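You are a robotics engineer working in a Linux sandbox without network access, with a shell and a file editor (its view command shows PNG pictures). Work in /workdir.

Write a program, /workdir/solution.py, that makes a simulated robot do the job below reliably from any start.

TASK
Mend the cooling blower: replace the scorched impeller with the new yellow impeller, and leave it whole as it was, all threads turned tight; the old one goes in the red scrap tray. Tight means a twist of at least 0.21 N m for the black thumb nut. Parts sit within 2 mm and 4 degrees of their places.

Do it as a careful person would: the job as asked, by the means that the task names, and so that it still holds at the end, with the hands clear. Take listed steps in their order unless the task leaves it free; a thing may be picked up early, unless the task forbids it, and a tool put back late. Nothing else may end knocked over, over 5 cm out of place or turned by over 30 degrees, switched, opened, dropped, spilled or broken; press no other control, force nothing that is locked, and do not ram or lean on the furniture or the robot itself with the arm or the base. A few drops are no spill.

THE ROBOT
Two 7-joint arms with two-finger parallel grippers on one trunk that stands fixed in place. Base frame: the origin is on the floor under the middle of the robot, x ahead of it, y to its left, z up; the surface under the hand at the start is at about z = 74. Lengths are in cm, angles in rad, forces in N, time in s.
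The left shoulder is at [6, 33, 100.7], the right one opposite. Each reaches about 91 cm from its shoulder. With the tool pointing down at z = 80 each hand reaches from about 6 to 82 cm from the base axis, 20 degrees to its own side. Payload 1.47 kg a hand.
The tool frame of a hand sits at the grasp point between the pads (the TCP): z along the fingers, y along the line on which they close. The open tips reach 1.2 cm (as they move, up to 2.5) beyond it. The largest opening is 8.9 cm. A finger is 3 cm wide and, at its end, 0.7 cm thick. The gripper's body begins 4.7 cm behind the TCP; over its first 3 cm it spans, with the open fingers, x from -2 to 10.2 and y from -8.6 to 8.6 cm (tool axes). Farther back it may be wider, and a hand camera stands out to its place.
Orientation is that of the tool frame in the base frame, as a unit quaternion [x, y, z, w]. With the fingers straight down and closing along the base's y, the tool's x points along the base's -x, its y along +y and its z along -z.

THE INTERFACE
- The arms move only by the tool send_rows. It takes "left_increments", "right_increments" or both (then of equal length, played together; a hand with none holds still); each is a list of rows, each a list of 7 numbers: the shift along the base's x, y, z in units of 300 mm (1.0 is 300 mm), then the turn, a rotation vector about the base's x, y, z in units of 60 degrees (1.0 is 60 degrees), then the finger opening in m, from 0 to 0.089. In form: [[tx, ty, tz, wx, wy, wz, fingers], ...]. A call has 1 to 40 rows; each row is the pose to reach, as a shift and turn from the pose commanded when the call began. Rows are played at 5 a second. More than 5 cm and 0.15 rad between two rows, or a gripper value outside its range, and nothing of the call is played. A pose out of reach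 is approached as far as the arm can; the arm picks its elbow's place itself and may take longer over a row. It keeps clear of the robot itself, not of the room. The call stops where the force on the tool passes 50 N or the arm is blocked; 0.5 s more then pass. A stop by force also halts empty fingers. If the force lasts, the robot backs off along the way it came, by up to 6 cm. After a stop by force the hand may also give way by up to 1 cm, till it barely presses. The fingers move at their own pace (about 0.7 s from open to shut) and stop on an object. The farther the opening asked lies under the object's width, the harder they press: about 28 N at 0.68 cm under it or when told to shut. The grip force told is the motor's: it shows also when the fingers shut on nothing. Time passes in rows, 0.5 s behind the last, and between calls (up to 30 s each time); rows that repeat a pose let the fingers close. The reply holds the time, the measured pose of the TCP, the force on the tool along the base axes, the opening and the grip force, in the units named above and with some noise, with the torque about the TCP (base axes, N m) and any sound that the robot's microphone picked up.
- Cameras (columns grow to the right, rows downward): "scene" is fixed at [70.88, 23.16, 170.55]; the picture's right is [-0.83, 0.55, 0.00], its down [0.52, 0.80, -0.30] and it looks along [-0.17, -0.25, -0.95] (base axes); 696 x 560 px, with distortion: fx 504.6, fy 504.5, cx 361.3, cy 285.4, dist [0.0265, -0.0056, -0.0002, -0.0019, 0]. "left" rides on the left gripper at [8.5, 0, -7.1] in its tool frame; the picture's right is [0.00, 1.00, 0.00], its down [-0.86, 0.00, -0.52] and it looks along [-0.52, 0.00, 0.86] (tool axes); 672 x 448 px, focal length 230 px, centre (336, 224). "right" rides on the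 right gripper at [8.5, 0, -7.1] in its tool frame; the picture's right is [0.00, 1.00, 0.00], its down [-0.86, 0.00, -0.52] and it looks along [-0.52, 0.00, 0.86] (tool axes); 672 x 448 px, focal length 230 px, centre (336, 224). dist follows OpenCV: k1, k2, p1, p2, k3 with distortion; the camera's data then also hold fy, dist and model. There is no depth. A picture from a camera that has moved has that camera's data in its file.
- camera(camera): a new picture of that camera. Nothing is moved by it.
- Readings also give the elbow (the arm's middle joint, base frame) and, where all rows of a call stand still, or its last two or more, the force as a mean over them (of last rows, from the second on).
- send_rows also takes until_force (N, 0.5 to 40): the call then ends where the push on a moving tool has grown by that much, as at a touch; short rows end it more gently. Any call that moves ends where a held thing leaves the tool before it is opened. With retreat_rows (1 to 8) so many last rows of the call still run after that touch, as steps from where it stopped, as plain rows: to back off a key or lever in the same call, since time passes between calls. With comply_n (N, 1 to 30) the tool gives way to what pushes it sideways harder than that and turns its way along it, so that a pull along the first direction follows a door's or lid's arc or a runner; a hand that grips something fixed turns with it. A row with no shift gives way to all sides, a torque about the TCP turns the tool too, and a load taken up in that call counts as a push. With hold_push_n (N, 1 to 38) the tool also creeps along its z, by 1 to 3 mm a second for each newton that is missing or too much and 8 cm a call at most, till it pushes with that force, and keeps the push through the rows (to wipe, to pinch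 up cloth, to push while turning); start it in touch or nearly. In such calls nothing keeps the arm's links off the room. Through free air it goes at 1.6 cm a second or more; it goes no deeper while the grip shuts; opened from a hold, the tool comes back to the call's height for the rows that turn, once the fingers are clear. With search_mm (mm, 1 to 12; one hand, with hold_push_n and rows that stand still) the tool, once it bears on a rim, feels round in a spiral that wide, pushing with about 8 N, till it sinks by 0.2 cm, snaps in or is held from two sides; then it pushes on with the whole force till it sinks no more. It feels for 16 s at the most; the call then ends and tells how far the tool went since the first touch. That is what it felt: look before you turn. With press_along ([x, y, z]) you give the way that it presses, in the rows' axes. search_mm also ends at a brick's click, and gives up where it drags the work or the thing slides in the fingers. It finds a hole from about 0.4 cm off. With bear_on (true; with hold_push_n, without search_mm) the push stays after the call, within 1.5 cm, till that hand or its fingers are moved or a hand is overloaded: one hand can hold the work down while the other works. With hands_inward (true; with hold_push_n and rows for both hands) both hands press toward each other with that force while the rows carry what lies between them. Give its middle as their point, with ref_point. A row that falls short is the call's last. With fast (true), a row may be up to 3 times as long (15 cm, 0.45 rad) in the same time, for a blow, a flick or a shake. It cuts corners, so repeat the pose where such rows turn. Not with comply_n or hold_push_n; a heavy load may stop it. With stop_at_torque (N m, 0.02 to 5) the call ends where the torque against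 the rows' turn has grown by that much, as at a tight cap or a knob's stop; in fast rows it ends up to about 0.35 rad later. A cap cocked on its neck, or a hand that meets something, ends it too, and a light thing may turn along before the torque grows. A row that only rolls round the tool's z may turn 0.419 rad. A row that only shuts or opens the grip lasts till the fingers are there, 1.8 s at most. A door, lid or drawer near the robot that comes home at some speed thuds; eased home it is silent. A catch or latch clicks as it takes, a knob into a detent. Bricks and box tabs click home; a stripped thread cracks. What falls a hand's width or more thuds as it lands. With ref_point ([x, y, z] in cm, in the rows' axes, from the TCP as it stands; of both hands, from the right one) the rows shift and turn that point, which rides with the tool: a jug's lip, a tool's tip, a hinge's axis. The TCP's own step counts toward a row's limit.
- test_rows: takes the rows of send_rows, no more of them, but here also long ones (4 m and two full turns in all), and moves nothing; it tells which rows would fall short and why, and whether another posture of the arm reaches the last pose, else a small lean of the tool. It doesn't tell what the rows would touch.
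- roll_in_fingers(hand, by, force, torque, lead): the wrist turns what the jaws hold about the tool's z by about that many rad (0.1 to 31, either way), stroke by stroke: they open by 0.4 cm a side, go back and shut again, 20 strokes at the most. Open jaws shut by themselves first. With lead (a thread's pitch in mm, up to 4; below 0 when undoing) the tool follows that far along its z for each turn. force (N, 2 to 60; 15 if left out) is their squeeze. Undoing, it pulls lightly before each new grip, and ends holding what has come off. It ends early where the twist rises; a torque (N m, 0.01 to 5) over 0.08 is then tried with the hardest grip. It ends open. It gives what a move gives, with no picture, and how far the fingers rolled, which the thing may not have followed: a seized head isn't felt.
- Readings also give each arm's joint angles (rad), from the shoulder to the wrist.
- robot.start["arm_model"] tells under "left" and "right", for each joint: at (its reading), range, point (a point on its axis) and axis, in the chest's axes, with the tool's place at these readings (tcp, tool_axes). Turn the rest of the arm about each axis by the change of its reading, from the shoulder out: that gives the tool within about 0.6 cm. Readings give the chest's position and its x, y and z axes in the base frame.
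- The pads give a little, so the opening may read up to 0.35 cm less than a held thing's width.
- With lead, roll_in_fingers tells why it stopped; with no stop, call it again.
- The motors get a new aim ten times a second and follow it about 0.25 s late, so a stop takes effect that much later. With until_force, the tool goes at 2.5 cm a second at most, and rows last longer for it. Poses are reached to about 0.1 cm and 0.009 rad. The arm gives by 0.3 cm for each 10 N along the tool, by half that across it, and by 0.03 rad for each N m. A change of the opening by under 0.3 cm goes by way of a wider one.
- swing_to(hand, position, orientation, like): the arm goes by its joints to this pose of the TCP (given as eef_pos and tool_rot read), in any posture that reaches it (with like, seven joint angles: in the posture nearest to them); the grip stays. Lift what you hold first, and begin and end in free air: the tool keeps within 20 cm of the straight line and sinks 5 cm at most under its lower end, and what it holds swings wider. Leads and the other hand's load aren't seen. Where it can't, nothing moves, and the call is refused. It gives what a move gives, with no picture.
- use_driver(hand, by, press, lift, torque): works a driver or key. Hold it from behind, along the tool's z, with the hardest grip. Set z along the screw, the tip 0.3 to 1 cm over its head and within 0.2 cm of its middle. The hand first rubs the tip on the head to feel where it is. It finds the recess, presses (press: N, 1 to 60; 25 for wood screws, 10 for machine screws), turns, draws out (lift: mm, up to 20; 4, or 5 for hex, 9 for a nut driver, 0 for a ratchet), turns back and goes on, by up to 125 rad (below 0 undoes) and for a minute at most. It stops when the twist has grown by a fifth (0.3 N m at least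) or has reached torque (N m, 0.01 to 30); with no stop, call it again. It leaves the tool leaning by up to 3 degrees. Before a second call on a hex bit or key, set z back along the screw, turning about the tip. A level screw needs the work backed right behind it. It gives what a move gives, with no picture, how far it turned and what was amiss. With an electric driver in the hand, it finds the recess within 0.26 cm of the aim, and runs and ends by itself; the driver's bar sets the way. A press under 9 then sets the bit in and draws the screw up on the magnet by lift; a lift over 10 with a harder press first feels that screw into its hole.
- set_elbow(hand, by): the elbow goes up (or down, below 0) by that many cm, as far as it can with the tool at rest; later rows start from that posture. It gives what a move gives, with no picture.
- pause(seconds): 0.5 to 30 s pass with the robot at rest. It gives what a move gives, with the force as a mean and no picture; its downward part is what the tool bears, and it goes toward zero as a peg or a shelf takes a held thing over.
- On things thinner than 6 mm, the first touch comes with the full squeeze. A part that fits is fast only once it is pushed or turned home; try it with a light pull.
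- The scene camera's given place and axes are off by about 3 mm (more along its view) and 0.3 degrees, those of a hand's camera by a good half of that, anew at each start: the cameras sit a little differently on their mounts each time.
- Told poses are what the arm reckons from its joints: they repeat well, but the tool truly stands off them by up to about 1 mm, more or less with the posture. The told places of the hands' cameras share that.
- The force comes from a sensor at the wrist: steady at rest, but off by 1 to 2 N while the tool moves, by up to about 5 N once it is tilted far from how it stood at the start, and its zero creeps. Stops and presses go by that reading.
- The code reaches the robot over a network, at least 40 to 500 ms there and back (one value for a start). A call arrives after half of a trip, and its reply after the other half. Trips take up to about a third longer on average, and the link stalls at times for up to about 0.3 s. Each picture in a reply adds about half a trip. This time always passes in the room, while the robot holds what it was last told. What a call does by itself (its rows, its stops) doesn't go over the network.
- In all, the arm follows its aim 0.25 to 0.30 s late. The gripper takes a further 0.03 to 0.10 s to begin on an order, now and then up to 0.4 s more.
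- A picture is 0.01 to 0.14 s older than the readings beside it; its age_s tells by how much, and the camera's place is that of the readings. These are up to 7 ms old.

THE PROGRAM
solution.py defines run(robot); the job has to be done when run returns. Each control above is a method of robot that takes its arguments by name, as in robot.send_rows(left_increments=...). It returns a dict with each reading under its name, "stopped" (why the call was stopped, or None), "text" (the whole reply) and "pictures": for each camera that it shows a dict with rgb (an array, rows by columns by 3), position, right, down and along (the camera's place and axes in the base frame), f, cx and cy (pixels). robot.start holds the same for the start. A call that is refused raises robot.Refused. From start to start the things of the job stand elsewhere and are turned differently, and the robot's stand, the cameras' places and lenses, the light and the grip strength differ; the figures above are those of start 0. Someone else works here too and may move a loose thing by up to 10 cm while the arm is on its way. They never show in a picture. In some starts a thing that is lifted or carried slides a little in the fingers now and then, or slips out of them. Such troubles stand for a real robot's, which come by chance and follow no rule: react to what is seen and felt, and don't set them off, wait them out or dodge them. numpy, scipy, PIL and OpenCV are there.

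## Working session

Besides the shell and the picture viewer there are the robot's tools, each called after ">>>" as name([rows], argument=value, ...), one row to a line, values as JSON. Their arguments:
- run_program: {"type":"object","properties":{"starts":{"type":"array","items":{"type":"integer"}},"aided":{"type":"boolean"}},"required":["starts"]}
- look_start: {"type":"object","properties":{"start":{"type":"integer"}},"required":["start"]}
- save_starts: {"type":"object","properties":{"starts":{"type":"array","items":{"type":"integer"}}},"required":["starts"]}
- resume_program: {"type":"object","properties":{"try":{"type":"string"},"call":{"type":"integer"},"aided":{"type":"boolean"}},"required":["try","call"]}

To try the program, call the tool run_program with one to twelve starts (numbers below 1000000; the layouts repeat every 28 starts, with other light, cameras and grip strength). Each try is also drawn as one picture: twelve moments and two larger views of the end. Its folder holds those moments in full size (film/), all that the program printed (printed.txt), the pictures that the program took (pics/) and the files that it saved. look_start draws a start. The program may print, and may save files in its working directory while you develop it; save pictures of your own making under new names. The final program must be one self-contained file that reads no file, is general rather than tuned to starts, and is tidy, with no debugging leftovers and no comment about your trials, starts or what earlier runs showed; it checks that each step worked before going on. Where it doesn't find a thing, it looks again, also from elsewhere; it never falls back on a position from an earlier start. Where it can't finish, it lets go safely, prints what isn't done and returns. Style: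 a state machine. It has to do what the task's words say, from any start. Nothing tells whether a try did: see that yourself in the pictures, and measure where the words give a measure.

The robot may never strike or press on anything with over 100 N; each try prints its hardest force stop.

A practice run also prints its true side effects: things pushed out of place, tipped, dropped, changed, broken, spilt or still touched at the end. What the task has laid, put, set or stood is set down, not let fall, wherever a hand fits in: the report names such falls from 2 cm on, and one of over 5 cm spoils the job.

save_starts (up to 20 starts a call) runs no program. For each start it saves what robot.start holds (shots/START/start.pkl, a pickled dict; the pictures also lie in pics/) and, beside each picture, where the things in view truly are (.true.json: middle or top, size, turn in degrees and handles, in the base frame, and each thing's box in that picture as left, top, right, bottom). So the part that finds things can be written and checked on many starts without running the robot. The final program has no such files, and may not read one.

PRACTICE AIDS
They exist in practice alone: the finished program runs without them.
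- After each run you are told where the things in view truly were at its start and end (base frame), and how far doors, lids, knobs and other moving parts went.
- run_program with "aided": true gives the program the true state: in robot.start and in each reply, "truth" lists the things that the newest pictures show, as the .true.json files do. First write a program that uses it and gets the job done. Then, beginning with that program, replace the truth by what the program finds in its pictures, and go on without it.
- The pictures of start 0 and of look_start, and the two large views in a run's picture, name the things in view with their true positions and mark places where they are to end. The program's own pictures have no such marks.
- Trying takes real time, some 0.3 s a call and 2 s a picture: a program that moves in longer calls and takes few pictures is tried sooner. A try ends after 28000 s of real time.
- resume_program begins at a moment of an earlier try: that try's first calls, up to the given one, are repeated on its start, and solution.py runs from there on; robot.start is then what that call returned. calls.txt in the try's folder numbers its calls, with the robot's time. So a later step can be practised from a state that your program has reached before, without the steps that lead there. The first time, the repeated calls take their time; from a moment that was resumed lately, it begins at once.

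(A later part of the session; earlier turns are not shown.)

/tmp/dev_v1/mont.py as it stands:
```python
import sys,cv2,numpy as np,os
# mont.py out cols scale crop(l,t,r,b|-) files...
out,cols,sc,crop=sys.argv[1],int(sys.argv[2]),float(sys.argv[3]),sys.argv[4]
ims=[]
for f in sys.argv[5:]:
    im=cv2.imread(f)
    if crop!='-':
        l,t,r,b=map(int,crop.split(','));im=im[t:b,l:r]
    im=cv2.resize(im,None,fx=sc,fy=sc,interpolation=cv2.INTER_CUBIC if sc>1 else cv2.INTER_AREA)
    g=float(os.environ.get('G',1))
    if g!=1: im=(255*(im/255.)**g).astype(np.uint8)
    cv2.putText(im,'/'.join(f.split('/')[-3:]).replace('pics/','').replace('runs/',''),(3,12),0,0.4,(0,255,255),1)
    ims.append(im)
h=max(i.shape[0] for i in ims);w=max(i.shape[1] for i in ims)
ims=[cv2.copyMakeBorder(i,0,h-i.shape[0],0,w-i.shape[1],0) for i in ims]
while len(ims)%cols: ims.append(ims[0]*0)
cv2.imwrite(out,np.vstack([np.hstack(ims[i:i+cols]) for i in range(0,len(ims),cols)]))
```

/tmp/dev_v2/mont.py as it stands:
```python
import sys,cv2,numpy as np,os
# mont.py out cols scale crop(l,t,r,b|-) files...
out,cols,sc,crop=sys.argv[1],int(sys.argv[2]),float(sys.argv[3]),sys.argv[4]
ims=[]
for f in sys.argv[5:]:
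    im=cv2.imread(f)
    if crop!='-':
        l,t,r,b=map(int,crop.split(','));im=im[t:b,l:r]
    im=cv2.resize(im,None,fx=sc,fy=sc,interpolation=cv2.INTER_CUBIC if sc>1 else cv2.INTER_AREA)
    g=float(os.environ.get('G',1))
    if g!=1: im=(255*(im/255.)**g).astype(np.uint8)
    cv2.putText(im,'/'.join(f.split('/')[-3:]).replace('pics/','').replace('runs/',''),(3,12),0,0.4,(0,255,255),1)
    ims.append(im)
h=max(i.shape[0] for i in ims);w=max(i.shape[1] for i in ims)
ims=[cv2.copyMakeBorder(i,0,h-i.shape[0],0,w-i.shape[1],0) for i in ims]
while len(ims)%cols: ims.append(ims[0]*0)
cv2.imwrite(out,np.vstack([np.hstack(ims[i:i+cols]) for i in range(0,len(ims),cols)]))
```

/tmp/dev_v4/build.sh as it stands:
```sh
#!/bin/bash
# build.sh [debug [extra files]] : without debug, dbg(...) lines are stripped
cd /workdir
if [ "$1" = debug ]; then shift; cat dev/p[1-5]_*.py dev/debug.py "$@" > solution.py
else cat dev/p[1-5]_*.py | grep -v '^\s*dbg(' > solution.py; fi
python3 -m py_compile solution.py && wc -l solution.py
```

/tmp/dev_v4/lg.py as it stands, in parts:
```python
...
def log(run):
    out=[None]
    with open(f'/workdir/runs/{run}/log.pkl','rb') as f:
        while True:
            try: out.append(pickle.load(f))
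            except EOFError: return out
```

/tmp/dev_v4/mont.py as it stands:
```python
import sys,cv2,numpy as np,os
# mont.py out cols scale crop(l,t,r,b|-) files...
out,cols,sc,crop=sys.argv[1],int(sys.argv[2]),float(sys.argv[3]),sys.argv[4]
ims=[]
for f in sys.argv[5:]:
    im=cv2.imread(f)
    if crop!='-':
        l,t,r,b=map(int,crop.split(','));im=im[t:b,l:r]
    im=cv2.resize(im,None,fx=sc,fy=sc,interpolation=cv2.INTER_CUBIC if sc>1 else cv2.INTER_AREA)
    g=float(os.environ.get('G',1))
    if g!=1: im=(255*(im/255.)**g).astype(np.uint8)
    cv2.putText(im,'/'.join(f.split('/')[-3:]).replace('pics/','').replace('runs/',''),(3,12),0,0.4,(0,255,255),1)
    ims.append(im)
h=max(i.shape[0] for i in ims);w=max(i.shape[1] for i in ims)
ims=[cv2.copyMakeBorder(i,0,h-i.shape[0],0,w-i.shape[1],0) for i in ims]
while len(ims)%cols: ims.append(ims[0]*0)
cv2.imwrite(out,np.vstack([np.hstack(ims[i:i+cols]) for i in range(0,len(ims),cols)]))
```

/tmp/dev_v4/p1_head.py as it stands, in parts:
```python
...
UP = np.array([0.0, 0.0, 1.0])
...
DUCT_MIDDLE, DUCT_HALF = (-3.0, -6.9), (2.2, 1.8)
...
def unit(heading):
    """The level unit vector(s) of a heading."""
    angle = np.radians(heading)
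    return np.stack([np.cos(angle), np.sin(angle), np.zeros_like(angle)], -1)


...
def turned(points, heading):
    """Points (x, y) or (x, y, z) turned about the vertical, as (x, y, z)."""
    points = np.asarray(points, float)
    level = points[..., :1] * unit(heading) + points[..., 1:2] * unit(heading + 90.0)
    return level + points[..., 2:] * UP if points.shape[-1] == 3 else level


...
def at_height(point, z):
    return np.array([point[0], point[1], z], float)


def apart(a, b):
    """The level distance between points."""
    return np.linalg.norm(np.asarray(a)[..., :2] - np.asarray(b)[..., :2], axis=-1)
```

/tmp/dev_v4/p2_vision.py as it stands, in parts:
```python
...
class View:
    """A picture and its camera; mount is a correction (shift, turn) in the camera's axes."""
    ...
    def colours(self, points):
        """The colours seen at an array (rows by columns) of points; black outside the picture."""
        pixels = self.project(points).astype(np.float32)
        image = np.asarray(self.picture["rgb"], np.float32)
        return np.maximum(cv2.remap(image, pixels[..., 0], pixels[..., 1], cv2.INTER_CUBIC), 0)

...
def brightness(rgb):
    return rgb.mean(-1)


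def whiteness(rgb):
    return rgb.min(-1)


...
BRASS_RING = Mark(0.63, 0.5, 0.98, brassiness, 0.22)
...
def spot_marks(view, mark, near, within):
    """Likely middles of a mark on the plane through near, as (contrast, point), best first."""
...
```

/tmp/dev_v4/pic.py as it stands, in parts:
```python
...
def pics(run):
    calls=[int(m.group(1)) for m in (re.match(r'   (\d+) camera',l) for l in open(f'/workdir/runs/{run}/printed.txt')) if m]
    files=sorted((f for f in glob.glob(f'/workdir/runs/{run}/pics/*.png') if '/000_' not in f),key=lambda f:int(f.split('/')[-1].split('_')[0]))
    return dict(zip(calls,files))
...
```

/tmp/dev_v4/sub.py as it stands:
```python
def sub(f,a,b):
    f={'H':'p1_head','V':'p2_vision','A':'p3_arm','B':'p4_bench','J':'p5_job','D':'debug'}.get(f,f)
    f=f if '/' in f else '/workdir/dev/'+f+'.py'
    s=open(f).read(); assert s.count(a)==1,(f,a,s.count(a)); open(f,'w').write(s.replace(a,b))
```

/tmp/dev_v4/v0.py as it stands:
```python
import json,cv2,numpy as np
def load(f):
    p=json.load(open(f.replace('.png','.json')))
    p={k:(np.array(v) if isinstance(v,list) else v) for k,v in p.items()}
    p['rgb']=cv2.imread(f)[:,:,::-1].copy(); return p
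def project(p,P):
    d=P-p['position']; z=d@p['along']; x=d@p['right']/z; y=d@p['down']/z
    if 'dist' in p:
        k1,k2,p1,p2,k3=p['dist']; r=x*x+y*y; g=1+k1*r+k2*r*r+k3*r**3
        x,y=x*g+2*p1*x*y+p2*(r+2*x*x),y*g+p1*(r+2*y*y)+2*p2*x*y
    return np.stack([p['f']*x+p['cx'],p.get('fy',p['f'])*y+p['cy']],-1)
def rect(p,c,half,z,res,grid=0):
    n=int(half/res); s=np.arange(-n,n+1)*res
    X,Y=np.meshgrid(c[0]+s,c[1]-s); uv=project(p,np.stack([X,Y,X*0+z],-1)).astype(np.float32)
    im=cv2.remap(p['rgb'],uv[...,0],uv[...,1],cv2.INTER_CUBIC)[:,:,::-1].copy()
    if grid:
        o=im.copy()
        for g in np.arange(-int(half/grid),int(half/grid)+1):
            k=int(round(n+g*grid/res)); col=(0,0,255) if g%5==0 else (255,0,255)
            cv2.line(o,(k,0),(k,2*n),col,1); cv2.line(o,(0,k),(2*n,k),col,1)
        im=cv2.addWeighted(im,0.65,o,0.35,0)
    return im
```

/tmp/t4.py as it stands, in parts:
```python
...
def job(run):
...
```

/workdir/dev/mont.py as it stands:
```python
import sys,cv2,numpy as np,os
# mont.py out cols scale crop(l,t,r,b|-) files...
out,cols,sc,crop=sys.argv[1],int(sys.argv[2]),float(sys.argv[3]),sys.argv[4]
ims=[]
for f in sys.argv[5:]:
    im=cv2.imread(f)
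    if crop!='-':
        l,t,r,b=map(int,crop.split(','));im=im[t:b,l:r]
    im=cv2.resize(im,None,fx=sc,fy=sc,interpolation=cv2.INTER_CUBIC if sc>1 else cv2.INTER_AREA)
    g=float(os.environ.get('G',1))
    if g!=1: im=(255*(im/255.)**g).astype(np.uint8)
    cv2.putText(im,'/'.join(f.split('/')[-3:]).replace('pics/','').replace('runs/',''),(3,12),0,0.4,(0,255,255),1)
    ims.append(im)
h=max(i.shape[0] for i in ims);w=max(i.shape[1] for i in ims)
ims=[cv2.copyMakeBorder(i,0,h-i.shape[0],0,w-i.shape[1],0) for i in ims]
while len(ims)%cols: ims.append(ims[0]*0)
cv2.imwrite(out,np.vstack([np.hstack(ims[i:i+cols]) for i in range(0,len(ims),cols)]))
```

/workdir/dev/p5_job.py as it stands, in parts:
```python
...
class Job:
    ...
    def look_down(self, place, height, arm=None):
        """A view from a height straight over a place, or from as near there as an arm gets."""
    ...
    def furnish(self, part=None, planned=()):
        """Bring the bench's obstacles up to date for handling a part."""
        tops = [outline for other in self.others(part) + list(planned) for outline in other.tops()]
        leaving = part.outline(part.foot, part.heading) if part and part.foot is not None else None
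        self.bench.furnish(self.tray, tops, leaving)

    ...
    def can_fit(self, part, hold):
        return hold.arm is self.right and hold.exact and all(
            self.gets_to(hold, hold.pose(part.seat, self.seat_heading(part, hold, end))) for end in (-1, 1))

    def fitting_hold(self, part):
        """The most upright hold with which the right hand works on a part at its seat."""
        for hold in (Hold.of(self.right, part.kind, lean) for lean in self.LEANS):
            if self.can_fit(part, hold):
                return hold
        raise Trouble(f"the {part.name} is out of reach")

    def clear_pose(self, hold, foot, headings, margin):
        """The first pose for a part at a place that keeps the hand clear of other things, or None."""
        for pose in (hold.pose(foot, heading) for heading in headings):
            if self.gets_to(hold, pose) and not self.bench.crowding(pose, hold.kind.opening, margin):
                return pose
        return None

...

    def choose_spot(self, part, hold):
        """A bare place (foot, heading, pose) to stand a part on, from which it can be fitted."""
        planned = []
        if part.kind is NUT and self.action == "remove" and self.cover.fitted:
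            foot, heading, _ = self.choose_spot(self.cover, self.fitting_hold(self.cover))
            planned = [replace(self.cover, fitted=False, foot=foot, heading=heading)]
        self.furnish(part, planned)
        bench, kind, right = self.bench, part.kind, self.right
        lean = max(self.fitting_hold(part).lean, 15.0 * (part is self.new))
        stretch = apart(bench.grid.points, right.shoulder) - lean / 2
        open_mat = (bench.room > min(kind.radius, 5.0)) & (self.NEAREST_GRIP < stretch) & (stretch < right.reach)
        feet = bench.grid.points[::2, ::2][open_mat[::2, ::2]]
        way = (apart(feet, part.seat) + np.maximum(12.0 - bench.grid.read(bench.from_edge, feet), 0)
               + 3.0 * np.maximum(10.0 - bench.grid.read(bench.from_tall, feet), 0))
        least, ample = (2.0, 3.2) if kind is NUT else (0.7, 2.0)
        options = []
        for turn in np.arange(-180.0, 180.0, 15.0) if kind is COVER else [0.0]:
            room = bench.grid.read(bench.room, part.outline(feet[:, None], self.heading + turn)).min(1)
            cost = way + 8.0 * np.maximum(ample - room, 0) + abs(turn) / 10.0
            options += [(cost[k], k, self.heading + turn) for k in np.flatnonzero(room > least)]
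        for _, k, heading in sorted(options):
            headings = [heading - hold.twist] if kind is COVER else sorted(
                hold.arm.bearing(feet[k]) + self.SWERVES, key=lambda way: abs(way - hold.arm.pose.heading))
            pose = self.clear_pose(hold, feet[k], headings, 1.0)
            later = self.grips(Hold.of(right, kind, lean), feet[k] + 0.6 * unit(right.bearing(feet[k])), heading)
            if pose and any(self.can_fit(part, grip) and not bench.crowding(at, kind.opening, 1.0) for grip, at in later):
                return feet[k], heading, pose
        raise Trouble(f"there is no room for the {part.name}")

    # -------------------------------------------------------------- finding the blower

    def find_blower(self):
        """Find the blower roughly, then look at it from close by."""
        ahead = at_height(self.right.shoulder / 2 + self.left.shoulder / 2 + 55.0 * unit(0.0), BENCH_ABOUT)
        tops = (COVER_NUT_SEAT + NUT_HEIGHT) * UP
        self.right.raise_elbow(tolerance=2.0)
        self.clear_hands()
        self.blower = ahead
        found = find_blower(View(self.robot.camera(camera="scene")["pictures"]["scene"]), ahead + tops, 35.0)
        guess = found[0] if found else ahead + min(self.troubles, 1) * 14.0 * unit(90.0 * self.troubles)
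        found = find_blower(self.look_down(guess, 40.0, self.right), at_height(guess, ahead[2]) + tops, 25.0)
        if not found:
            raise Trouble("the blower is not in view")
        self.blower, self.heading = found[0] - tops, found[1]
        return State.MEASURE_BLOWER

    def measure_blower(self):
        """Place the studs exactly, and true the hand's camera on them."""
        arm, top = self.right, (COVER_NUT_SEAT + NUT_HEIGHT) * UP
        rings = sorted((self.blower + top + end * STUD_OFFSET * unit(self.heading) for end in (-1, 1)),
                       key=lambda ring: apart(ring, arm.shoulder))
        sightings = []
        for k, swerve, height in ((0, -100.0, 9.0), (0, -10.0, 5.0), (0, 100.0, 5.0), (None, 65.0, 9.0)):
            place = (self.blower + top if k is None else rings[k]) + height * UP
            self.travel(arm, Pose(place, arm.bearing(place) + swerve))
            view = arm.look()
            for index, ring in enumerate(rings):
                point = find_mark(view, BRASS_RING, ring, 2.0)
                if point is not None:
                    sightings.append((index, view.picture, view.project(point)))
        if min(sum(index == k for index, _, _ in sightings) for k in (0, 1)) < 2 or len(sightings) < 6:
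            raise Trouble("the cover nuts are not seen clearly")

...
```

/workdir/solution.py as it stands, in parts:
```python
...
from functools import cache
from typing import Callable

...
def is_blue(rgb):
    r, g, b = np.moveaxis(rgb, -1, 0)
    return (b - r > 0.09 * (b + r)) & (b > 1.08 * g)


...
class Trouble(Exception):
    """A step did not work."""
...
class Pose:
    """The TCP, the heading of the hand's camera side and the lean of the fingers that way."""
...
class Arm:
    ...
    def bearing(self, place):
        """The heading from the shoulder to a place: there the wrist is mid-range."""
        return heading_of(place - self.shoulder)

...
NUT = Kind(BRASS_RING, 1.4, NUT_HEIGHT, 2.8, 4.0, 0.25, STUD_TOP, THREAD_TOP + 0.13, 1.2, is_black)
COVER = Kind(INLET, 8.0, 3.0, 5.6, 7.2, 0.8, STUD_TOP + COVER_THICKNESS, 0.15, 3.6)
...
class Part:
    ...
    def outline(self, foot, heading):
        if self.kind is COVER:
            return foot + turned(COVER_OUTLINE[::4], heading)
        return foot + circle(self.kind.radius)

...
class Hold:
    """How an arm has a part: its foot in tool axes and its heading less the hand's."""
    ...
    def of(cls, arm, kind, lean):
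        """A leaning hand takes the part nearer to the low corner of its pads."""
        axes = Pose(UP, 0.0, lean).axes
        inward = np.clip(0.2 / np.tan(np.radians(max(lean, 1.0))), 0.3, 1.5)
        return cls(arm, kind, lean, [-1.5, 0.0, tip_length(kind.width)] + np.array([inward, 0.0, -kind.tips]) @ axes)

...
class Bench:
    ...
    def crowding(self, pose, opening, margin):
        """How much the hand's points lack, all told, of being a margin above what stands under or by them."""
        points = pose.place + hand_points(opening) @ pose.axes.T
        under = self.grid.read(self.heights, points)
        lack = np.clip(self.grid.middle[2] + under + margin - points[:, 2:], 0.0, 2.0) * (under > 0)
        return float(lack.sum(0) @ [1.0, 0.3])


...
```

```bash
cd /workdir && grep -v "^ *$" runs/014_start8/printed.txt | cut -c1-170 | head -42; echo; grep -v "^ *$" runs/014_start23/printed.txt | cut -c1-170 | grep -B12 -A12 "fingers missed"; ls runs/014_start8/pics | grep png | head -12
```

```text
   1 r set_elbow t=1 p=[46.5, -26.26, 102.9] h=180.0 F=[-0.3, 0.0, -0.1] T=[-0.01, -0.05, 0.0] w=8.88 g=0.1 j3=-0.6 {'hand': 'right', 'by': 15}  
   2 r 2 t=2 p=[46.5, -26.26, 102.91] h=180.0 F=[-0.2, -0.1, 0.1] T=[0.01, -0.03, -0.01] w=8.88 g=0.1 j3=-0.6   
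   3 l 2 t=4 p=[35.59, 13.5, 109.7] h=180.0 F=[-0.3, 0.0, -0.2] T=[0.01, -0.04, -0.01] w=8.88 g=0.0 j3=-0.1   
   4 l 24 t=9 p=[38.62, 33.71, 109.72] h=-15.2 F=[-0.1, 0.0, -0.1] T=[0.0, -0.01, -0.01] w=8.88 g=0.1 j3=-0.0   
   5 l 11 t=12 p=[40.01, 43.0, 109.7] h=59.9 F=[0.0, -0.2, 0.0] T=[0.04, 0.0, 0.01] w=8.88 g=0.1 j3=0.0   
   6 r 3 t=14 p=[50.62, -25.61, 109.71] h=180.0 F=[0.2, 0.1, 0.0] T=[-0.01, 0.01, 0.0] w=8.88 g=0.1 j3=-0.6   
   7 r 24 t=19 p=[49.36, -20.48, 109.68] h=17.5 F=[0.0, 0.1, -0.1] T=[0.0, 0.01, -0.01] w=8.88 g=0.0 j3=-0.4   
   8 r 7 t=21 p=[48.92, -19.01, 109.66] h=-30.1 F=[-0.2, 0.1, 0.2] T=[-0.01, -0.04, 0.0] w=8.88 g=0.1 j3=-0.3   
   9 camera scene
      truth black thumb nut (54.7, -8.0, 82.5) -180.0 0
      truth black thumb nut (61.5, -8.0, 82.9) -180.0 0
      truth black thumb nut (68.3, -8.0, 82.5) -180.0 0
      truth blower cover (61.5, -8.0, 82.9) 180.0 0
      truth leaflet (55.4, -30.9, 87.3) 177.0 0
      truth red scrap tray (46.5, -11.4, 75.8) 1.0 0
      truth yellow impeller (78.5, -13.5, 75.6) -176.0 0
   10 r 8 t=24 p=[54.48, -10.87, 105.39] h=24.8 F=[-0.5, 0.1, 0.2] T=[0.0, -0.08, -0.02] w=8.88 g=0.1 j3=-0.3   
   11 camera right
      truth scorched impeller (61.5, -8.0, 80.6) -180.0 0
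  FIND_BLOWER: the blower is not in view
   12 r 4 t=26 p=[47.06, -14.3, 109.64] h=24.6 F=[0.0, 0.0, 0.0] T=[0.0, -0.01, -0.01] w=8.88 g=0.1 j3=-0.2   
   13 r 8 t=29 p=[48.98, -18.97, 109.68] h=-29.9 F=[-0.1, 0.3, 0.0] T=[-0.05, -0.02, -0.01] w=8.88 g=0.0 j3=-0.2   
   14 camera scene
   15 r 8 t=32 p=[54.38, -10.94, 105.26] h=24.4 F=[-0.6, -0.2, 0.0] T=[0.04, -0.09, -0.01] w=8.88 g=0.1 j3=-0.2   
   16 camera right
  FIND_BLOWER: the blower is not in view
   17 r 4 t=34 p=[47.12, -14.17, 109.77] h=24.4 F=[-0.3, 0.3, -0.1] T=[-0.02, -0.02, -0.02] w=8.88 g=0.0 j3=-0.2   
   18 r 8 t=36 p=[48.97, -19.01, 109.63] h=-29.9 F=[-0.2, 0.3, 0.0] T=[-0.03, -0.02, -0.01] w=8.88 g=0.1 j3=-0.2   
   19 camera scene
   20 r 8 t=39 p=[54.33, -10.96, 105.3] h=24.4 F=[-0.7, 0.1, -0.3] T=[-0.01, -0.1, -0.02] w=8.88 g=0.1 j3=-0.1   
   21 camera right
   22 r 14 t=43 p=[54.47, -8.04, 92.36] h=-72.8 F=[-0.2, 0.0, 0.2] T=[0.01, -0.03, -0.01] w=8.88 g=0.1 j3=-0.2   
   23 camera right
   24 r 13 t=46 p=[54.49, -8.09, 88.24] h=17.5 F=[0.0, 0.2, -0.1] T=[-0.02, -0.01, 0.0] w=8.88 g=0.0 j3=-0.0   
   25 camera right
   26 r 16 t=51 p=[54.35, -8.01, 88.34] h=127.4 F=[0.2, 0.1, 0.0] T=[0.0, 0.03, -0.01] w=8.88 g=0.0 j3=0.3   
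   27 camera right
   28 r 6 t=53 p=[61.22, -8.03, 92.3] h=88.9 F=[-0.1, 0.2, 0.1] T=[-0.02, -0.01, -0.01] w=8.88 g=0.0 j3=0.1   
   29 camera right
   30 r 9 t=56 p=[54.67, -8.09, 87.51] h=27.4 F=[-0.3, 0.2, -0.1] T=[-0.03, -0.05, -0.01] w=1.47 g=0.0 j3=-0.0   
   31 r 2 t=57 p=[54.69, -8.1, 86.65] h=27.5 F=[0.1, 0.3, 0.2] T=[-0.03, 0.01, 0.0] w=1.47 g=0.0 j3=-0.0 {'until_force': 8.0}  
   32 r 21 t=61 p=[54.67, -8.09, 85.82] h=27.5 F=[-0.1, 0.1, 0.6] T=[-0.03, 0.0, -0.01] w=1.47 g=0.0 j3=-0.0 {'until_force': 3.0} STOP stopped in row 15 (right hand): the

   512 r 8 t=1059 p=[42.37, 0.35, 89.35] h=42.7 F=[-0.5, 0.2, 0.8] T=[0.0, -0.02, 0.0] w=3.97 g=0.0 j3=0.3   
   513 camera right
   514 r 3 t=1061 p=[47.56, 4.93, 88.13] h=42.1 F=[0.3, -0.2, 1.1] T=[0.08, 0.07, 0.03] w=3.97 g=0.1 j3=0.3   
   515 r 15 t=1065 p=[47.46, 4.96, 80.7] h=42.1 F=[0.1, 0.3, 1.1] T=[0.0, 0.04, 0.02] w=3.97 g=0.0 j3=0.3 {'until_force': 8.0}  
   516 camera right
   # pick right 0.0 42.454 True [47.48   4.934 75.48 ] [47.506  4.87  75.48 ] 0.0 122.351
   517 r 1 t=1067 p=[47.48, 4.97, 80.74] h=42.1 F=[-0.2, -0.2, 0.6] T=[0.08, 0.0, 0.02] w=3.97 g=0.0 j3=0.3   
   518 r 1 t=1068 p=[47.47, 4.79, 80.76] h=42.1 F=[0.0, 0.2, 0.9] T=[0.01, 0.02, 0.02] w=3.97 g=0.1 j3=0.3   
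   519 r 1 t=1069 p=[47.55, 4.86, 80.62] h=42.1 F=[0.1, 0.0, 0.7] T=[0.04, 0.04, 0.03] w=3.97 g=0.1 j3=0.3   
   520 r 13 t=1073 p=[47.54, 4.81, 76.78] h=42.1 F=[0.1, 0.0, 0.9] T=[0.02, 0.04, 0.02] w=3.97 g=0.1 j3=0.3 {'until_force': 4.0}  
   521 r 1 t=1074 p=[47.53, 4.81, 76.79] h=42.1 F=[-0.2, 0.1, 1.0] T=[0.01, 0.0, 0.03] w=0.0 g=18.3 j3=0.3   
   522 r 1 t=1076 p=[47.53, 4.81, 76.79] h=42.1 F=[-0.1, 0.1, 0.8] T=[0.02, 0.02, 0.02] w=4.0 g=0.1 j3=0.3   
  LOCATE: the fingers missed the near cover nut
   523 r 8 t=1078 p=[47.53, 4.84, 88.19] h=42.1 F=[0.0, 0.3, 0.8] T=[-0.01, 0.03, 0.02] w=4.0 g=0.1 j3=0.3   
   524 r 9 t=1081 p=[58.1, -8.82, 107.29] h=25.1 F=[-0.1, 0.3, 0.1] T=[-0.01, 0.02, 0.01] w=4.0 g=0.2 j3=0.2   
   525 camera right
      truth black thumb nut (57.0, 1.6, 74.7) -32.0 0
   526 r 7 t=1084 p=[39.39, -2.59, 107.21] h=42.2 F=[-0.5, 0.0, 0.8] T=[0.02, -0.03, 0.02] w=8.83 g=0.1 j3=0.3   
   527 camera right
   528 camera scene
   529 r 7 t=1088 p=[42.47, 0.3, 89.32] h=42.6 F=[-0.1, 0.3, 1.0] T=[-0.03, 0.02, 0.01] w=8.83 g=0.1 j3=0.4   
   530 camera right
   531 r 4 t=1090 p=[51.22, -2.22, 89.22] h=34.2 F=[0.0, 0.5, 0.9] T=[-0.05, 0.05, 0.0] w=8.83 g=0.1 j3=0.3   
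   532 camera right
   533 r 3 t=1092 p=[47.68, 2.96, 89.27] h=40.8 F=[0.3, 0.2, 0.6] T=[-0.01, 0.07, 0.01] w=8.83 g=0.0 j3=0.3   
000_left.png
000_right.png
000_scene.png
011_scene.png
013_right.png
017_scene.png
019_right.png
023_scene.png
025_right.png
028_right.png
030_right.png
033_right.png
```

```bash
cd /workdir && python3 dev/mont.py /tmp/m.png 3 2.2 236,70,436,220 runs/014_start8/pics/013_right.png runs/014_start8/pics/019_right.png runs/014_start8/pics/025_right.png; cat > /tmp/t6.py <<'E'
import sys; sys.path.insert(0,'/tmp')
from t4 import *
import glob
on_cover = [[-4.2, 0], [4.2, 0], [0, 4.3], [0, -4.3], [-3.5, -3.8], [3, 2.6], [-3, 2.6], [3, -2.6]]
on_duct = np.array(DUCT_MIDDLE) + [[0, 0], [1, 1], [1, -1], [-1, 1], [-1, -1]]
seen=set()
for d in sorted(glob.glob('runs/01[0-9]_start*'))[::-1]:
    r=d.split('/')[1]; s=int(r.split('start')[1])
    if s in seen: continue
    seen.add(s)
    P=pics(r); L=log(r); ks=sorted(P)
    for k in (ks[1:6:2] if r=='014_start8' else ks[1:2]):
        v=View(load(P[k])); T={t['name']:t for t in L[k][2]['truth']}; m=at_height(T['blower cover']['centre'],83.3)
        rings=spot_marks(v,BRASS_RING,m,25)
        c=[max([(round(a,2),i) for i,(a,p) in enumerate(rings) if apart(p,m+[e*6.8,0,0])<1],default=None) for e in (-1,1)]
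        plate=m-1.5*UP; cover=np.median(v.colours(plate+turned([on_cover],0))[0],0)+1; duct=v.colours(plate+turned([on_duct],0))
        nuts=v.colours(np.array([m-[6.8,0,0],m+[6.8,0,0]])[:,None]+unit(np.arange(0,360,45.)))
        q=np.median(duct[0]/cover,0)
        print(r,find_blower(v,m,25) is not None,c,len(rings),cover.round(0),np.median(duct[0],0).round(0),'b-r %.3f b/g %.3f'%((q[2]-q[0])/(q[2]+q[0]),q[2]/q[1]),'nut %.2f'%(whiteness(cover)/np.median(brightness(nuts))))
E
python3 /tmp/t6.py
```

```text
014_start8 False [(0.81, 0), None] 1 [256. 256. 255.] [183. 190. 213.] b-r 0.076 b/g 1.123 nut 1.84
014_start8 False [(0.85, 0), None] 1 [256. 256. 255.] [178. 184. 206.] b-r 0.075 b/g 1.123 nut 1.81
014_start8 True [(0.84, 0), (0.28, 1)] 2 [256. 244. 232.] [161. 166. 187.] b-r 0.123 b/g 1.183 nut 1.93
014_start6 True [(0.94, 0), (0.46, 1)] 2 [248. 223. 206.] [122. 129. 143.] b-r 0.169 b/g 1.200 nut 1.83
014_start55 True [(1.01, 0), (0.51, 1)] 3 [234. 224. 220.] [118. 137. 167.] b-r 0.202 b/g 1.246 nut 2.04
014_start41 True [(1.01, 0), (0.39, 1)] 2 [256. 255. 253.] [153. 173. 207.] b-r 0.155 b/g 1.203 nut 2.00
014_start39 True [(1.05, 0), (0.56, 1)] 4 [229. 214. 206.] [113. 126. 146.] b-r 0.180 b/g 1.200 nut 2.06
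014_start33 True [(0.93, 0), (0.55, 1)] 4 [207. 191. 189.] [107. 118. 135.] b-r 0.161 b/g 1.164 nut 1.97
014_start29 True [(1.07, 0), (0.83, 1)] 4 [193. 197. 209.] [ 92. 112. 146.] b-r 0.188 b/g 1.226 nut 2.05
014_start28 True [(1.19, 0), (0.76, 1)] 2 [211. 203. 206.] [103. 118. 145.] b-r 0.183 b/g 1.214 nut 2.06
014_start24 True [(0.89, 0), (0.39, 1)] 2 [235. 229. 222.] [132. 152. 177.] b-r 0.174 b/g 1.204 nut 1.88
014_start23 True [(1.05, 0), (0.56, 1)] 2 [223. 216. 213.] [114. 127. 154.] b-r 0.173 b/g 1.228 nut 1.77
014_start20 True [(0.96, 0), (0.56, 1)] 2 [206. 196. 197.] [104. 117. 144.] b-r 0.185 b/g 1.230 nut 2.11
014_start19 True [(1.02, 0), (0.46, 1)] 2 [220. 209. 203.] [119. 132. 154.] b-r 0.169 b/g 1.204 nut 2.09
013_start13 True [(0.96, 0), (0.54, 1)] 3 [202. 197. 194.] [102. 118. 141.] b-r 0.181 b/g 1.211 nut 2.06
013_start1 True [(1.09, 0), (0.53, 1)] 3 [220. 212. 209.] [109. 126. 151.] b-r 0.183 b/g 1.212 nut 1.93
012_start9 True [(1.01, 0), (0.61, 1)] 3 [227. 213. 208.] [114. 125. 145.] b-r 0.163 b/g 1.186 nut 2.02
012_start7 True [(1.07, 0), (0.53, 1)] 3 [232. 232. 237.] [119. 140. 175.] b-r 0.182 b/g 1.224 nut 1.96
012_start4 True [(1.03, 0), (0.59, 1)] 4 [212. 206. 200.] [104. 120. 140.] b-r 0.178 b/g 1.206 nut 1.85
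012_start3 True [(1.1, 0), (0.63, 1)] 4 [206. 207. 210.] [ 99. 117. 146.] b-r 0.182 b/g 1.222 nut 1.99
012_start25 True [(0.92, 0), (0.56, 1)] 3 [206. 186. 171.] [ 98. 104. 116.] b-r 0.174 b/g 1.220 nut 1.84
012_start22 True [(1.06, 0), (0.61, 1)] 4 [201. 188. 189.] [ 98. 110. 133.] b-r 0.184 b/g 1.207 nut 1.97
012_start18 True [(1.14, 0), (0.73, 1)] 3 [214. 208. 211.] [105. 123. 151.] b-r 0.186 b/g 1.212 nut 2.17
012_start17 True [(1.08, 0), (0.72, 1)] 4 [217. 209. 218.] [106. 125. 157.] b-r 0.192 b/g 1.208 nut 2.27
012_start16 True [(1.01, 0), (0.39, 1)] 2 [246. 225. 209.] [128. 137. 152.] b-r 0.165 b/g 1.194 nut 1.84
012_start14 True [(1.13, 0), (0.78, 1)] 2 [180. 186. 193.] [ 87. 108. 138.] b-r 0.194 b/g 1.235 nut 2.19
012_start10 True [(0.97, 0), (0.54, 1)] 2 [245. 229. 225.] [125. 137. 162.] b-r 0.171 b/g 1.201 nut 2.00
011_start12 True [(1.02, 0), (0.5, 1)] 2 [250. 241. 242.] [125. 146. 177.] b-r 0.187 b/g 1.208 nut 2.69
010_start26 True [(0.87, 0), (0.3, 1)] 2 [239. 236. 230.] [148. 161. 181.] b-r 0.122 b/g 1.153 nut 1.93
010_start21 True [(0.99, 0), (0.58, 1)] 3 [219. 209. 204.] [113. 126. 150.] b-r 0.174 b/g 1.214 nut 2.11
010_start2 True [(0.91, 0), (0.39, 1)] 2 [255. 238. 227.] [135. 145. 164.] b-r 0.155 b/g 1.187 nut 1.66
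010_start15 True [(1.09, 0), (0.64, 1)] 3 [221. 208. 207.] [111. 125. 150.] b-r 0.183 b/g 1.213 nut 2.16
```

View /tmp/m.png

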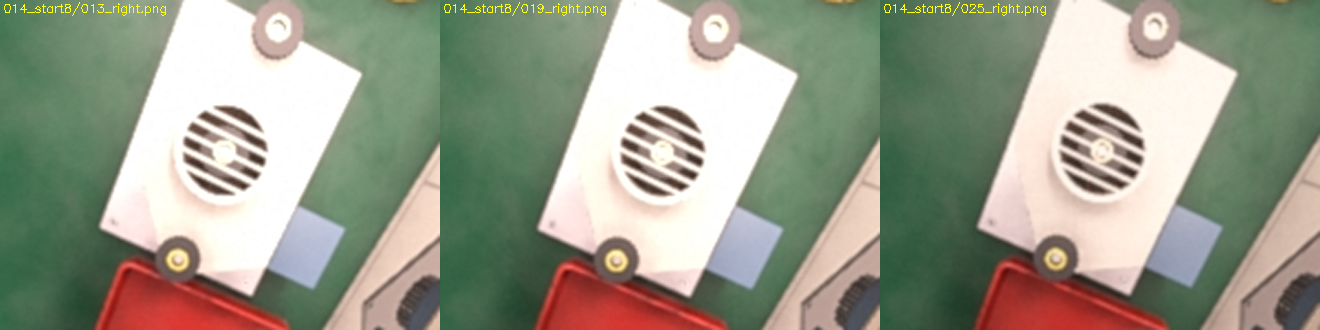

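```bash
cd /workdir && python3 - <<'E'
import sys; sys.path.insert(0,'dev')
from sub import sub
sub('J','''        guess = found[0] if found else ahead + min(self.troubles, 1) * 14.0 * unit(90.0 * self.troubles)
        found = find_blower(self.look_down(guess, 40.0, self.right), at_height(guess, ahead[2]) + tops, 25.0)
''','''        guess = found[0] if found else ahead + tops
        found = find_blower(self.look_down(guess + 8.0 * unit(70.0 * self.troubles), 40.0, self.right), guess, 25.0)
''')
sub('V','(b - r > 0.09 * (b + r))','(b - r > 0.05 * (b + r))')
sub('J','''Pose(place, arm.bearing(place) + swerve))''','''Pose(place, arm.bearing(place) + swerve * (1.0 - 0.12 * (self.troubles % 4))))''')
old=open('dev/p5_job.py').read(); a=old.index('    def choose_spot('); b=old.index('    # -------------------------------------------------------------- finding the blower')
new='''    def spots(self, part, lean):
        """Bare places (foot, heading) for a part, the handy and roomy ones first."""
        bench, kind, read = self.bench, part.kind, self.bench.grid.read
        feet = bench.grid.points[::2, ::2][bench.room[::2, ::2] > min(kind.radius, 5.0)]
        feet = feet[apart(feet, self.right.shoulder) < self.right.reach + lean / 2]
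        too_near = np.maximum(self.NEAREST_GRIP + lean / 2 - apart(feet, self.right.shoulder), 0)
        way = (apart(feet, part.seat) + 8.0 * too_near + np.maximum(12.0 - read(bench.from_edge, feet), 0)
               + 3.0 * np.maximum(10.0 - read(bench.from_tall, feet), 0))
        least, ample = (1.2, 3.2) if kind is NUT else (0.7, 2.0)
        options = []
        for turn in np.arange(-180.0, 180.0, 15.0) if kind is COVER else [0.0]:
            room = read(bench.room, part.outline(feet[:, None], self.heading + turn)).min(1)
            cost = way + 10.0 * np.maximum(ample - room, 0) + abs(turn) / 10.0
            options += [(cost[k], k, self.heading + turn) for k in np.flatnonzero(room > least)]
        return [(feet[k], heading) for _, k, heading in sorted(options)]

    def choose_spot(self, part, hold):
        """A place (foot, heading, pose) to stand a part on, from which it can be fitted."""
        planned = []
        if part.kind is NUT and self.action == "remove" and self.cover.fitted:
            foot, heading, _ = self.choose_spot(self.cover, self.fitting_hold(self.cover))
            planned = [replace(self.cover, fitted=False, foot=foot, heading=heading)]
        self.furnish(part, planned)
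        kind, now = part.kind, hold.arm.pose.heading
        later = Hold.of(self.right, kind, max(self.fitting_hold(part).lean, 15.0 * (part is self.new)))
        for margin, (foot, heading) in product((1.0, 0.3), self.spots(part, later.lean)):
            headings = sorted(hold.arm.bearing(foot) + self.SWERVES, key=lambda way: abs(way - now))
            pose = self.clear_pose(hold, foot, [heading - hold.twist] if kind is COVER else headings, margin)
            grips = self.grips(later, foot + 0.6 * unit(self.right.bearing(foot)), heading)
            if pose and any(self.can_fit(part, grip) and not self.bench.crowding(at, kind.opening, margin)
                            for grip, at in grips):
                return foot, heading, pose
        raise Trouble(f"there is no room for the {part.name}")

'''
open('dev/p5_job.py','w').write(old[:a]+new+old[b:])
sub('H','from typing import','from itertools import product\nfrom typing import')
E
dev/build.sh debug; cat > /tmp/t7.py <<'E'
import sys; sys.path.insert(0,'/tmp')
from t4 import *
import solution; solution.dbg=lambda *a:None
for r in ('014_start41','013_start13','014_start55'):
    j,trays=job(r); j.action='remove'
    for p in (j.near_nut,j.far_nut,j.cover,j.shaft_nut):
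        j.part=p; h=j.fitting_hold(p)
        foot,hd,pose=j.choose_spot(p,h)
        S=j.spots(p,h.lean); ok=[f for f,_ in S if p.kind is NUT and j.clear_pose(h,f,h.arm.bearing(f)+j.SWERVES,1.0)]
        print(r,p.name,h.lean,(foot-j.blower).round(1),hd,len(S),len(ok),sorted({tuple((np.round((f-j.blower)[:2]/4)*4).tolist()) for f in ok}))
        p.foot,p.heading,p.fitted=foot,hd,False
E
python3 /tmp/t7.py; python3 /tmp/t5.py | cut -c1-175
```

```text
1594 solution.py
014_start41 near cover nut 0.0 [-26.4   3.2   0. ] 0.0 137 120 [(-28.0, -4.0), (-28.0, 0.0), (-28.0, 4.0), (-28.0, 8.0), (-28.0, 12.0), (-28.0, 16.0), (-28.0, 20.0), (-24.0, -4.0), (-24.0, 0.0), (-24.0, 4.0), (-24.0, 8.0), (-24.0, 12.0), (-24.0, 20.0), (-8.0, 20.0), (-4.0, 20.0)]
014_start41 far cover nut 6.0 [-26.4   8.8   0. ] 0.0 142 78 [(-28.0, -4.0), (-28.0, -0.0), (-28.0, 8.0), (-28.0, 12.0), (-28.0, 16.0), (-28.0, 20.0), (-24.0, -4.0), (-24.0, -0.0), (-24.0, 8.0), (-24.0, 12.0), (-24.0, 20.0), (-8.0, 20.0), (-4.0, 20.0)]
014_start41 cover 0.0 [-16.8  15.2   0. ] 0.0 196 0 []
014_start41 shaft nut 0.0 [-6.4 18.4  0. ] 0.0 62 43 [(-28.0, -4.0), (-28.0, -0.0), (-28.0, 12.0), (-28.0, 16.0), (-28.0, 20.0), (-24.0, -4.0), (-24.0, -0.0), (-24.0, 20.0), (-8.0, 20.0), (-4.0, 20.0)]
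013_start13 near cover nut 0.0 [-26.4   0.8   0. ] 0.0 166 132 [(-28.0, -4.0), (-28.0, 0.0), (-28.0, 4.0), (-28.0, 8.0), (-28.0, 12.0), (-28.0, 16.0), (-28.0, 20.0), (-24.0, -4.0), (-24.0, 0.0), (-24.0, 4.0), (-24.0, 8.0), (-24.0, 12.0), (-24.0, 20.0), (-8.0, 20.0), (-4.0, 20.0)]
013_start13 far cover nut 6.0 [-26.4   7.2   0. ] 0.0 163 91 [(-28.0, -8.0), (-28.0, -4.0), (-28.0, 4.0), (-28.0, 8.0), (-28.0, 12.0), (-28.0, 16.0), (-28.0, 20.0), (-24.0, -4.0), (-24.0, 8.0), (-24.0, 12.0), (-24.0, 20.0), (-8.0, 20.0), (-4.0, 20.0)]
013_start13 cover 0.0 [-16.8  15.2   0. ] 0.0 241 0 []
013_start13 shaft nut 0.0 [-6.4 18.4  0. ] 0.0 69 39 [(-28.0, -4.0), (-28.0, 12.0), (-28.0, 16.0), (-28.0, 20.0), (-24.0, -4.0), (-24.0, 20.0), (-8.0, 20.0), (-4.0, 20.0)]
014_start55 near cover nut 0.0 [-12.8 -11.2   0. ] 0.0 494 340 [(-28.0, -16.0), (-28.0, -12.0), (-28.0, -8.0), (-28.0, -4.0), (-28.0, 0.0), (-28.0, 4.0), (-28.0, 8.0), (-28.0, 12.0), (-28.0, 16.0), (-28.0, 20.0), (-24.0, -16.0), (-24.0, -12.0), (-24.0, -8.0), (-24.0, 12.0), (-24.0, 16.0), (-24.0, 20.0), (-20.0, -12.0), (-20.0, -8.0), (-16.0, -12.0), (-16.0, -8.0), (-12.0, -12.0), (-12.0, -8.0), (-8.0, -12.0), (0.0, -12.0), (4.0, -16.0), (4.0, -12.0), (4.0, -8.0), (8.0, -16.0), (8.0, -12.0), (8.0, -8.0)]
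014_start55 far cover nut 12.0 [ 11.2 -11.2   0. ] 0.0 590 315 [(-28.0, -16.0), (-28.0, -12.0), (-28.0, -8.0), (-28.0, -4.0), (-28.0, 0.0), (-28.0, 4.0), (-28.0, 8.0), (-28.0, 12.0), (-28.0, 16.0), (-28.0, 20.0), (-24.0, -16.0), (-24.0, -12.0), (-24.0, -8.0), (-24.0, 12.0), (-24.0, 16.0), (-24.0, 20.0), (-20.0, -12.0), (-20.0, -8.0), (-16.0, -12.0), (-16.0, -8.0), (-8.0, -12.0), (-4.0, 20.0), (0.0, -12.0), (4.0, -16.0), (4.0, -12.0), (8.0, -16.0), (8.0, -12.0), (8.0, -8.0), (12.0, -16.0), (12.0, -12.0), (12.0, -8.0)]
014_start55 cover 0.0 [-15.2  15.2   0. ] 0.0 64 0 []
014_start55 shaft nut 0.0 [  4.8 -12.8   0. ] 0.0 410 288 [(-28.0, -16.0), (-28.0, -12.0), (-28.0, -8.0), (-28.0, -4.0), (-28.0, 0.0), (-28.0, 4.0), (-28.0, 8.0), (-28.0, 12.0), (-28.0, 16.0), (-28.0, 20.0), (-24.0, -16.0), (-24.0, -12.0), (-24.0, -8.0), (-24.0, 12.0), (-24.0, 16.0), (-24.0, 20.0), (-20.0, -12.0), (-20.0, -8.0), (-16.0, -12.0), (-16.0, -8.0), (0.0, -12.0), (4.0, -16.0), (4.0, -12.0), (4.0, -8.0), (8.0, -16.0), (8.0, -12.0)]
0 [62. -3.] [-15. -11.] t10 e16 [ 11. -10.] t8 e26 [-5. 14.] t10 e8 [  5. -12.] t6 e26 | r30/0/0.0 r0/-32/0.0 r0/49/0.0 r0/0/0.0 r0/-32/0.0 0.7
1 [62. -3.] [-18.  14.] t16 e8 [-24.  14.] t21 e7 [-5. 14.] t10 e8 [ 10. -10.] t6 e32 | r26/0/0.0 r0/48/0.0 r0/49/0.0 r0/0/0.0 r0/0/0.0 0.8
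2 [ 66. -13.] [-16. -11.] t10 e16 [-18.  14.] t16 e8 [-5. 14.] t10 e8 [-22. -10.] t12 e10 | r15/-0/0.0 r0/0/0.0 r0/58/0.0 r0/0/0.0 r0/0/0.0 0.7
3 [62. -3.] [-15. -12.] t10 e16 [-7. 14.] t10 e8 [  9. -14.] t10 e30 [-10. -17.] t10 e21 | r9/0/0.0 r0/0/0.0 r0/76/0.0 r0/0/0.0 r0/-32/0.0 0.8
4 [56. -3.] [-9. 13.] t10 e9 [ 2. 15.] t10 e7 [ 15. -10.] t11 e22 [-14. -10.] t9 e18 | r15/-0/0.0 r0/-48/0.0 r0/88/0.0 r0/0/0.0 r0/0/0.0 0.7
5 [ 62. -13.] [-15. -11.] t10 e16 [ 5. 14.] t10 e7 [ 13. -12.] t9 e28 [-11.  14.] t12 e8 | r0/0/0.0 r0/0/0.0 r0/83/0.0 r0/0/0.0 r0/-32/0.0 0.8
6 [62. -3.] [-18.  14.] t16 e8 [ 11. -10.] t8 e21 [-5. 14.] t10 e8 [  6. -10.] t6 e21 | r22/0/0.2 r0/-48/0.0 r0/49/0.0 r0/0/0.0 r0/0/0.0 0.7
7 [56. -8.] [-15. -10.] t10 e16 [ 12. -10.] t9 e30 [ 6. 14.] t10 e8 [-9. 13.] t10 e10 | r6/0/0.0 r0/0/0.0 r0/55/0.0 r0/0/0.0 r0/-48/0.0 0.7
8 [62. -8.] [-18.   9.] t13 e13 [ 10. -10.] t6 e29 [-7. 14.] t10 e8 [-23.  13.] t20 e9 | r12/0/0.0 r0/0/0.0 r0/51/0.0 r0/32/0.0 r0/0/0.0 0.7
9 [62. -3.] [-18.  14.] t16 e8 [ 10. -10.] t6 e32 [-5. 14.] t10 e8 [-24.  14.] t21 e8 | r18/0/0.0 r0/0/0.0 r0/49/0.0 r0/16/0.1 r0/0/0.0 0.7
10 [62. -3.] [-18.  14.] t16 e8 [-24.  14.] t21 e7 [-5. 14.] t10 e8 [-13. -10.] t6 e18 | l26/0/0.0 ->[14. -3.] r0/96/0.0 r0/49/0.0 r0/0/0.0 r0/0/0.0 0.9
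11 [ 56. -13.] [-13. -15.] t10 e18 [17. -6.] t10 e27 [  9. -14.] t11 e33 [12. 10.] t10 e12 | r0/0/0.0 r0/0/0.0 r0/84/0.0 r0/0/0.0 r0/0/0.0 0.8
12 011_start12 no IndexError('list index out of range')
13 [66. -8.] [-26.   3.] t13 e5 [-26.   9.] t18 e5 [-17.  15.] t17 e7 [-6. 18.] t14 e4 | r0/0/0.0 r0/-16/0.0 r0/47/0.0 r6/0/0.0 r0/0/0.0 0.8
14 [56. -8.] [-15. -10.] t10 e16 [16. -6.] t10 e28 [  9. -14.] t11 e33 [-9. 13.] t10 e9 | r30/0/0.0 r0/0/0.0 r0/79/0.0 r0/0/0.0 r0/-48/0.0 0.8
15 [62. -8.] [-18.   8.] t13 e12 [ 12. -10.] t10 e29 [-7. 14.] t10 e8 [  6. -13.] t8 e24 | r18/0/0.0 r0/0/0.0 r0/51/0.0 r0/0/0.0 r0/0/0.0 0.7
16 [62. -8.] [-18.  14.] t16 e8 [ 12. -10.] t10 e32 [-5. 14.] t10 e8 [  6. -12.] t7 e28 | r12/0/0.0 r0/-16/0.0 r0/52/0.0 r0/0/0.0 r0/0/0.0 0.7
17 [56. -3.] [-9. 13.] t10 e9 [ 2. 15.] t10 e6 [ 12. -13.] t10 e34 [-14. -12.] t9 e17 | r9/0/0.0 r0/-32/0.0 r0/75/0.0 r0/0/0.0 r0/0/0.0 0.8
18 [62. -8.] [-15. -10.] t10 e16 [ 12. -10.] t8 e32 [-5. 14.] t10 e8 [  6. -11.] t7 e33 | r22/0/0.0 r0/-32/0.0 r0/52/0.0 r0/0/0.0 r0/-32/0.0 0.7
19 [62. -3.] [-13. -10.] t8 e18 [ 11. -10.] t9 e26 [-5. 14.] t10 e8 [  5. -12.] t6 e29 | r18/0/0.0 r0/-32/0.0 r0/49/0.0 r0/0/0.0 r0/-48/0.0 0.7
20 [62. -8.] [-15. -10.] t10 e16 [ 1. 15.] t10 e7 [ 12. -13.] t10 e29 [-9. 13.] t10 e9 | r6/0/0.0 r0/0/0.0 r0/80/0.0 r0/0/0.0 r0/-32/0.0 0.7
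21 [ 66. -13.] [-9. 13.] t10 e9 [  8. -11.] t8 e24 [-14. -14.] t10 e18 [-1. 15.] t10 e7 | r15/0/0.0 r0/0/0.0 r0/83/0.0 r0/0/0.0 r0/0/0.0 0.6
22 [62. -3.] [-15. -12.] t10 e16 [-9. 13.] t10 e9 [  9. -14.] t11 e28 [-2. 15.] t10 e7 | r34/0/0.0 r0/0/0.0 r0/76/0.0 r0/0/0.0 r0/-32/0.0 0.7
23 [56. -8.] [-9. 13.] t10 e10 [17. -8.] t9 e16 [ 6. 14.] t10 e8 [-15.  14.] t14 e9 | r0/0/0.0 r0/0/0.0 r0/55/0.0 r0/0/0.0 r0/0/0.0 0.8
24 [ 56. -13.] [-9. 13.] t10 e9 [17. -2.] t9 e24 [ 8. 14.] t10 e8 [14.  6.] t8 e16 | r22/0/0.0 r0/0/0.0 r0/60/0.0 r0/0/0.0 r0/0/0.0 0.7
25 [62. -8.] [-14. -10.] t9 e16 [ 12. -10.] t8 e21 [-5. 14.] t10 e8 [-18.  14.] t16 e8 | l38/0/0.0 ->[11. 11.] r0/0/0.0 r0/52/0.0 r0/0/0.0 r0/-48/0.0 0.8
26 [ 62. -13.] [-15. -11.] t9 e16 [ 6. 11.] t7 e11 [-5. 14.] t10 e8 [-18.  14.] t16 e8 | r15/0/0.0 r0/0/0.0 r0/56/0.0 r0/0/0.0 r0/-32/0.0 0.7
27 [66. -3.] [-13. -11.] t8 e19 [ 11. -11.] t10 e28 [-15.  15.] t16 e7 [  5. -13.] t7 e28 | r6/0/0.0 r0/0/0.0 r0/45/0.0 r12/0/0.0 r0/-32/0.0 0.7
```

>>> save_starts(starts=[100,101,102,103,104,105,106,107,108,109,110,111,112,113,114,115,116,117,118,119])

```text
shots/100: start.pkl, pics/000_scene.true.json, pics/000_right.true.json, pics/000_left.true.json
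shots/101: start.pkl, pics/000_scene.true.json, pics/000_right.true.json, pics/000_left.true.json
shots/102: start.pkl, pics/000_scene.true.json, pics/000_right.true.json, pics/000_left.true.json
shots/103: start.pkl, pics/000_scene.true.json, pics/000_right.true.json, pics/000_left.true.json
shots/104: start.pkl, pics/000_scene.true.json, pics/000_right.true.json, pics/000_left.true.json
shots/105: start.pkl, pics/000_scene.true.json, pics/000_right.true.json, pics/000_left.true.json
shots/106: start.pkl, pics/000_scene.true.json, pics/000_right.true.json, pics/000_left.true.json
shots/107: start.pkl, pics/000_scene.true.json, pics/000_right.true.json, pics/000_left.true.json
shots/108: start.pkl, pics/000_scene.true.json, pics/000_right.true.json, pics/000_left.true.json
shots/109: start.pkl, pics/000_scene.true.json, pics/000_right.true.json, pics/000_left.true.json
shots/110: start.pkl, pics/000_scene.true.json, pics/000_right.true.json, pics/000_left.true.json
shots/111: start.pkl, pics/000_scene.true.json, pics/000_right.true.json, pics/000_left.true.json
shots/112: start.pkl, pics/000_scene.true.json, pics/000_right.true.json, pics/000_left.true.json
shots/113: start.pkl, pics/000_scene.true.json, pics/000_right.true.json, pics/000_left.true.json
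shots/114: start.pkl, pics/000_scene.true.json, pics/000_right.true.json, pics/000_left.true.json
shots/115: start.pkl, pics/000_scene.true.json, pics/000_right.true.json, pics/000_left.true.json
shots/116: start.pkl, pics/000_scene.true.json, pics/000_right.true.json, pics/000_left.true.json
shots/117: start.pkl, pics/000_scene.true.json, pics/000_right.true.json, pics/000_left.true.json
shots/118: start.pkl, pics/000_scene.true.json, pics/000_right.true.json, pics/000_left.true.json
shots/119: start.pkl, pics/000_scene.true.json, pics/000_right.true.json, pics/000_left.true.json
```

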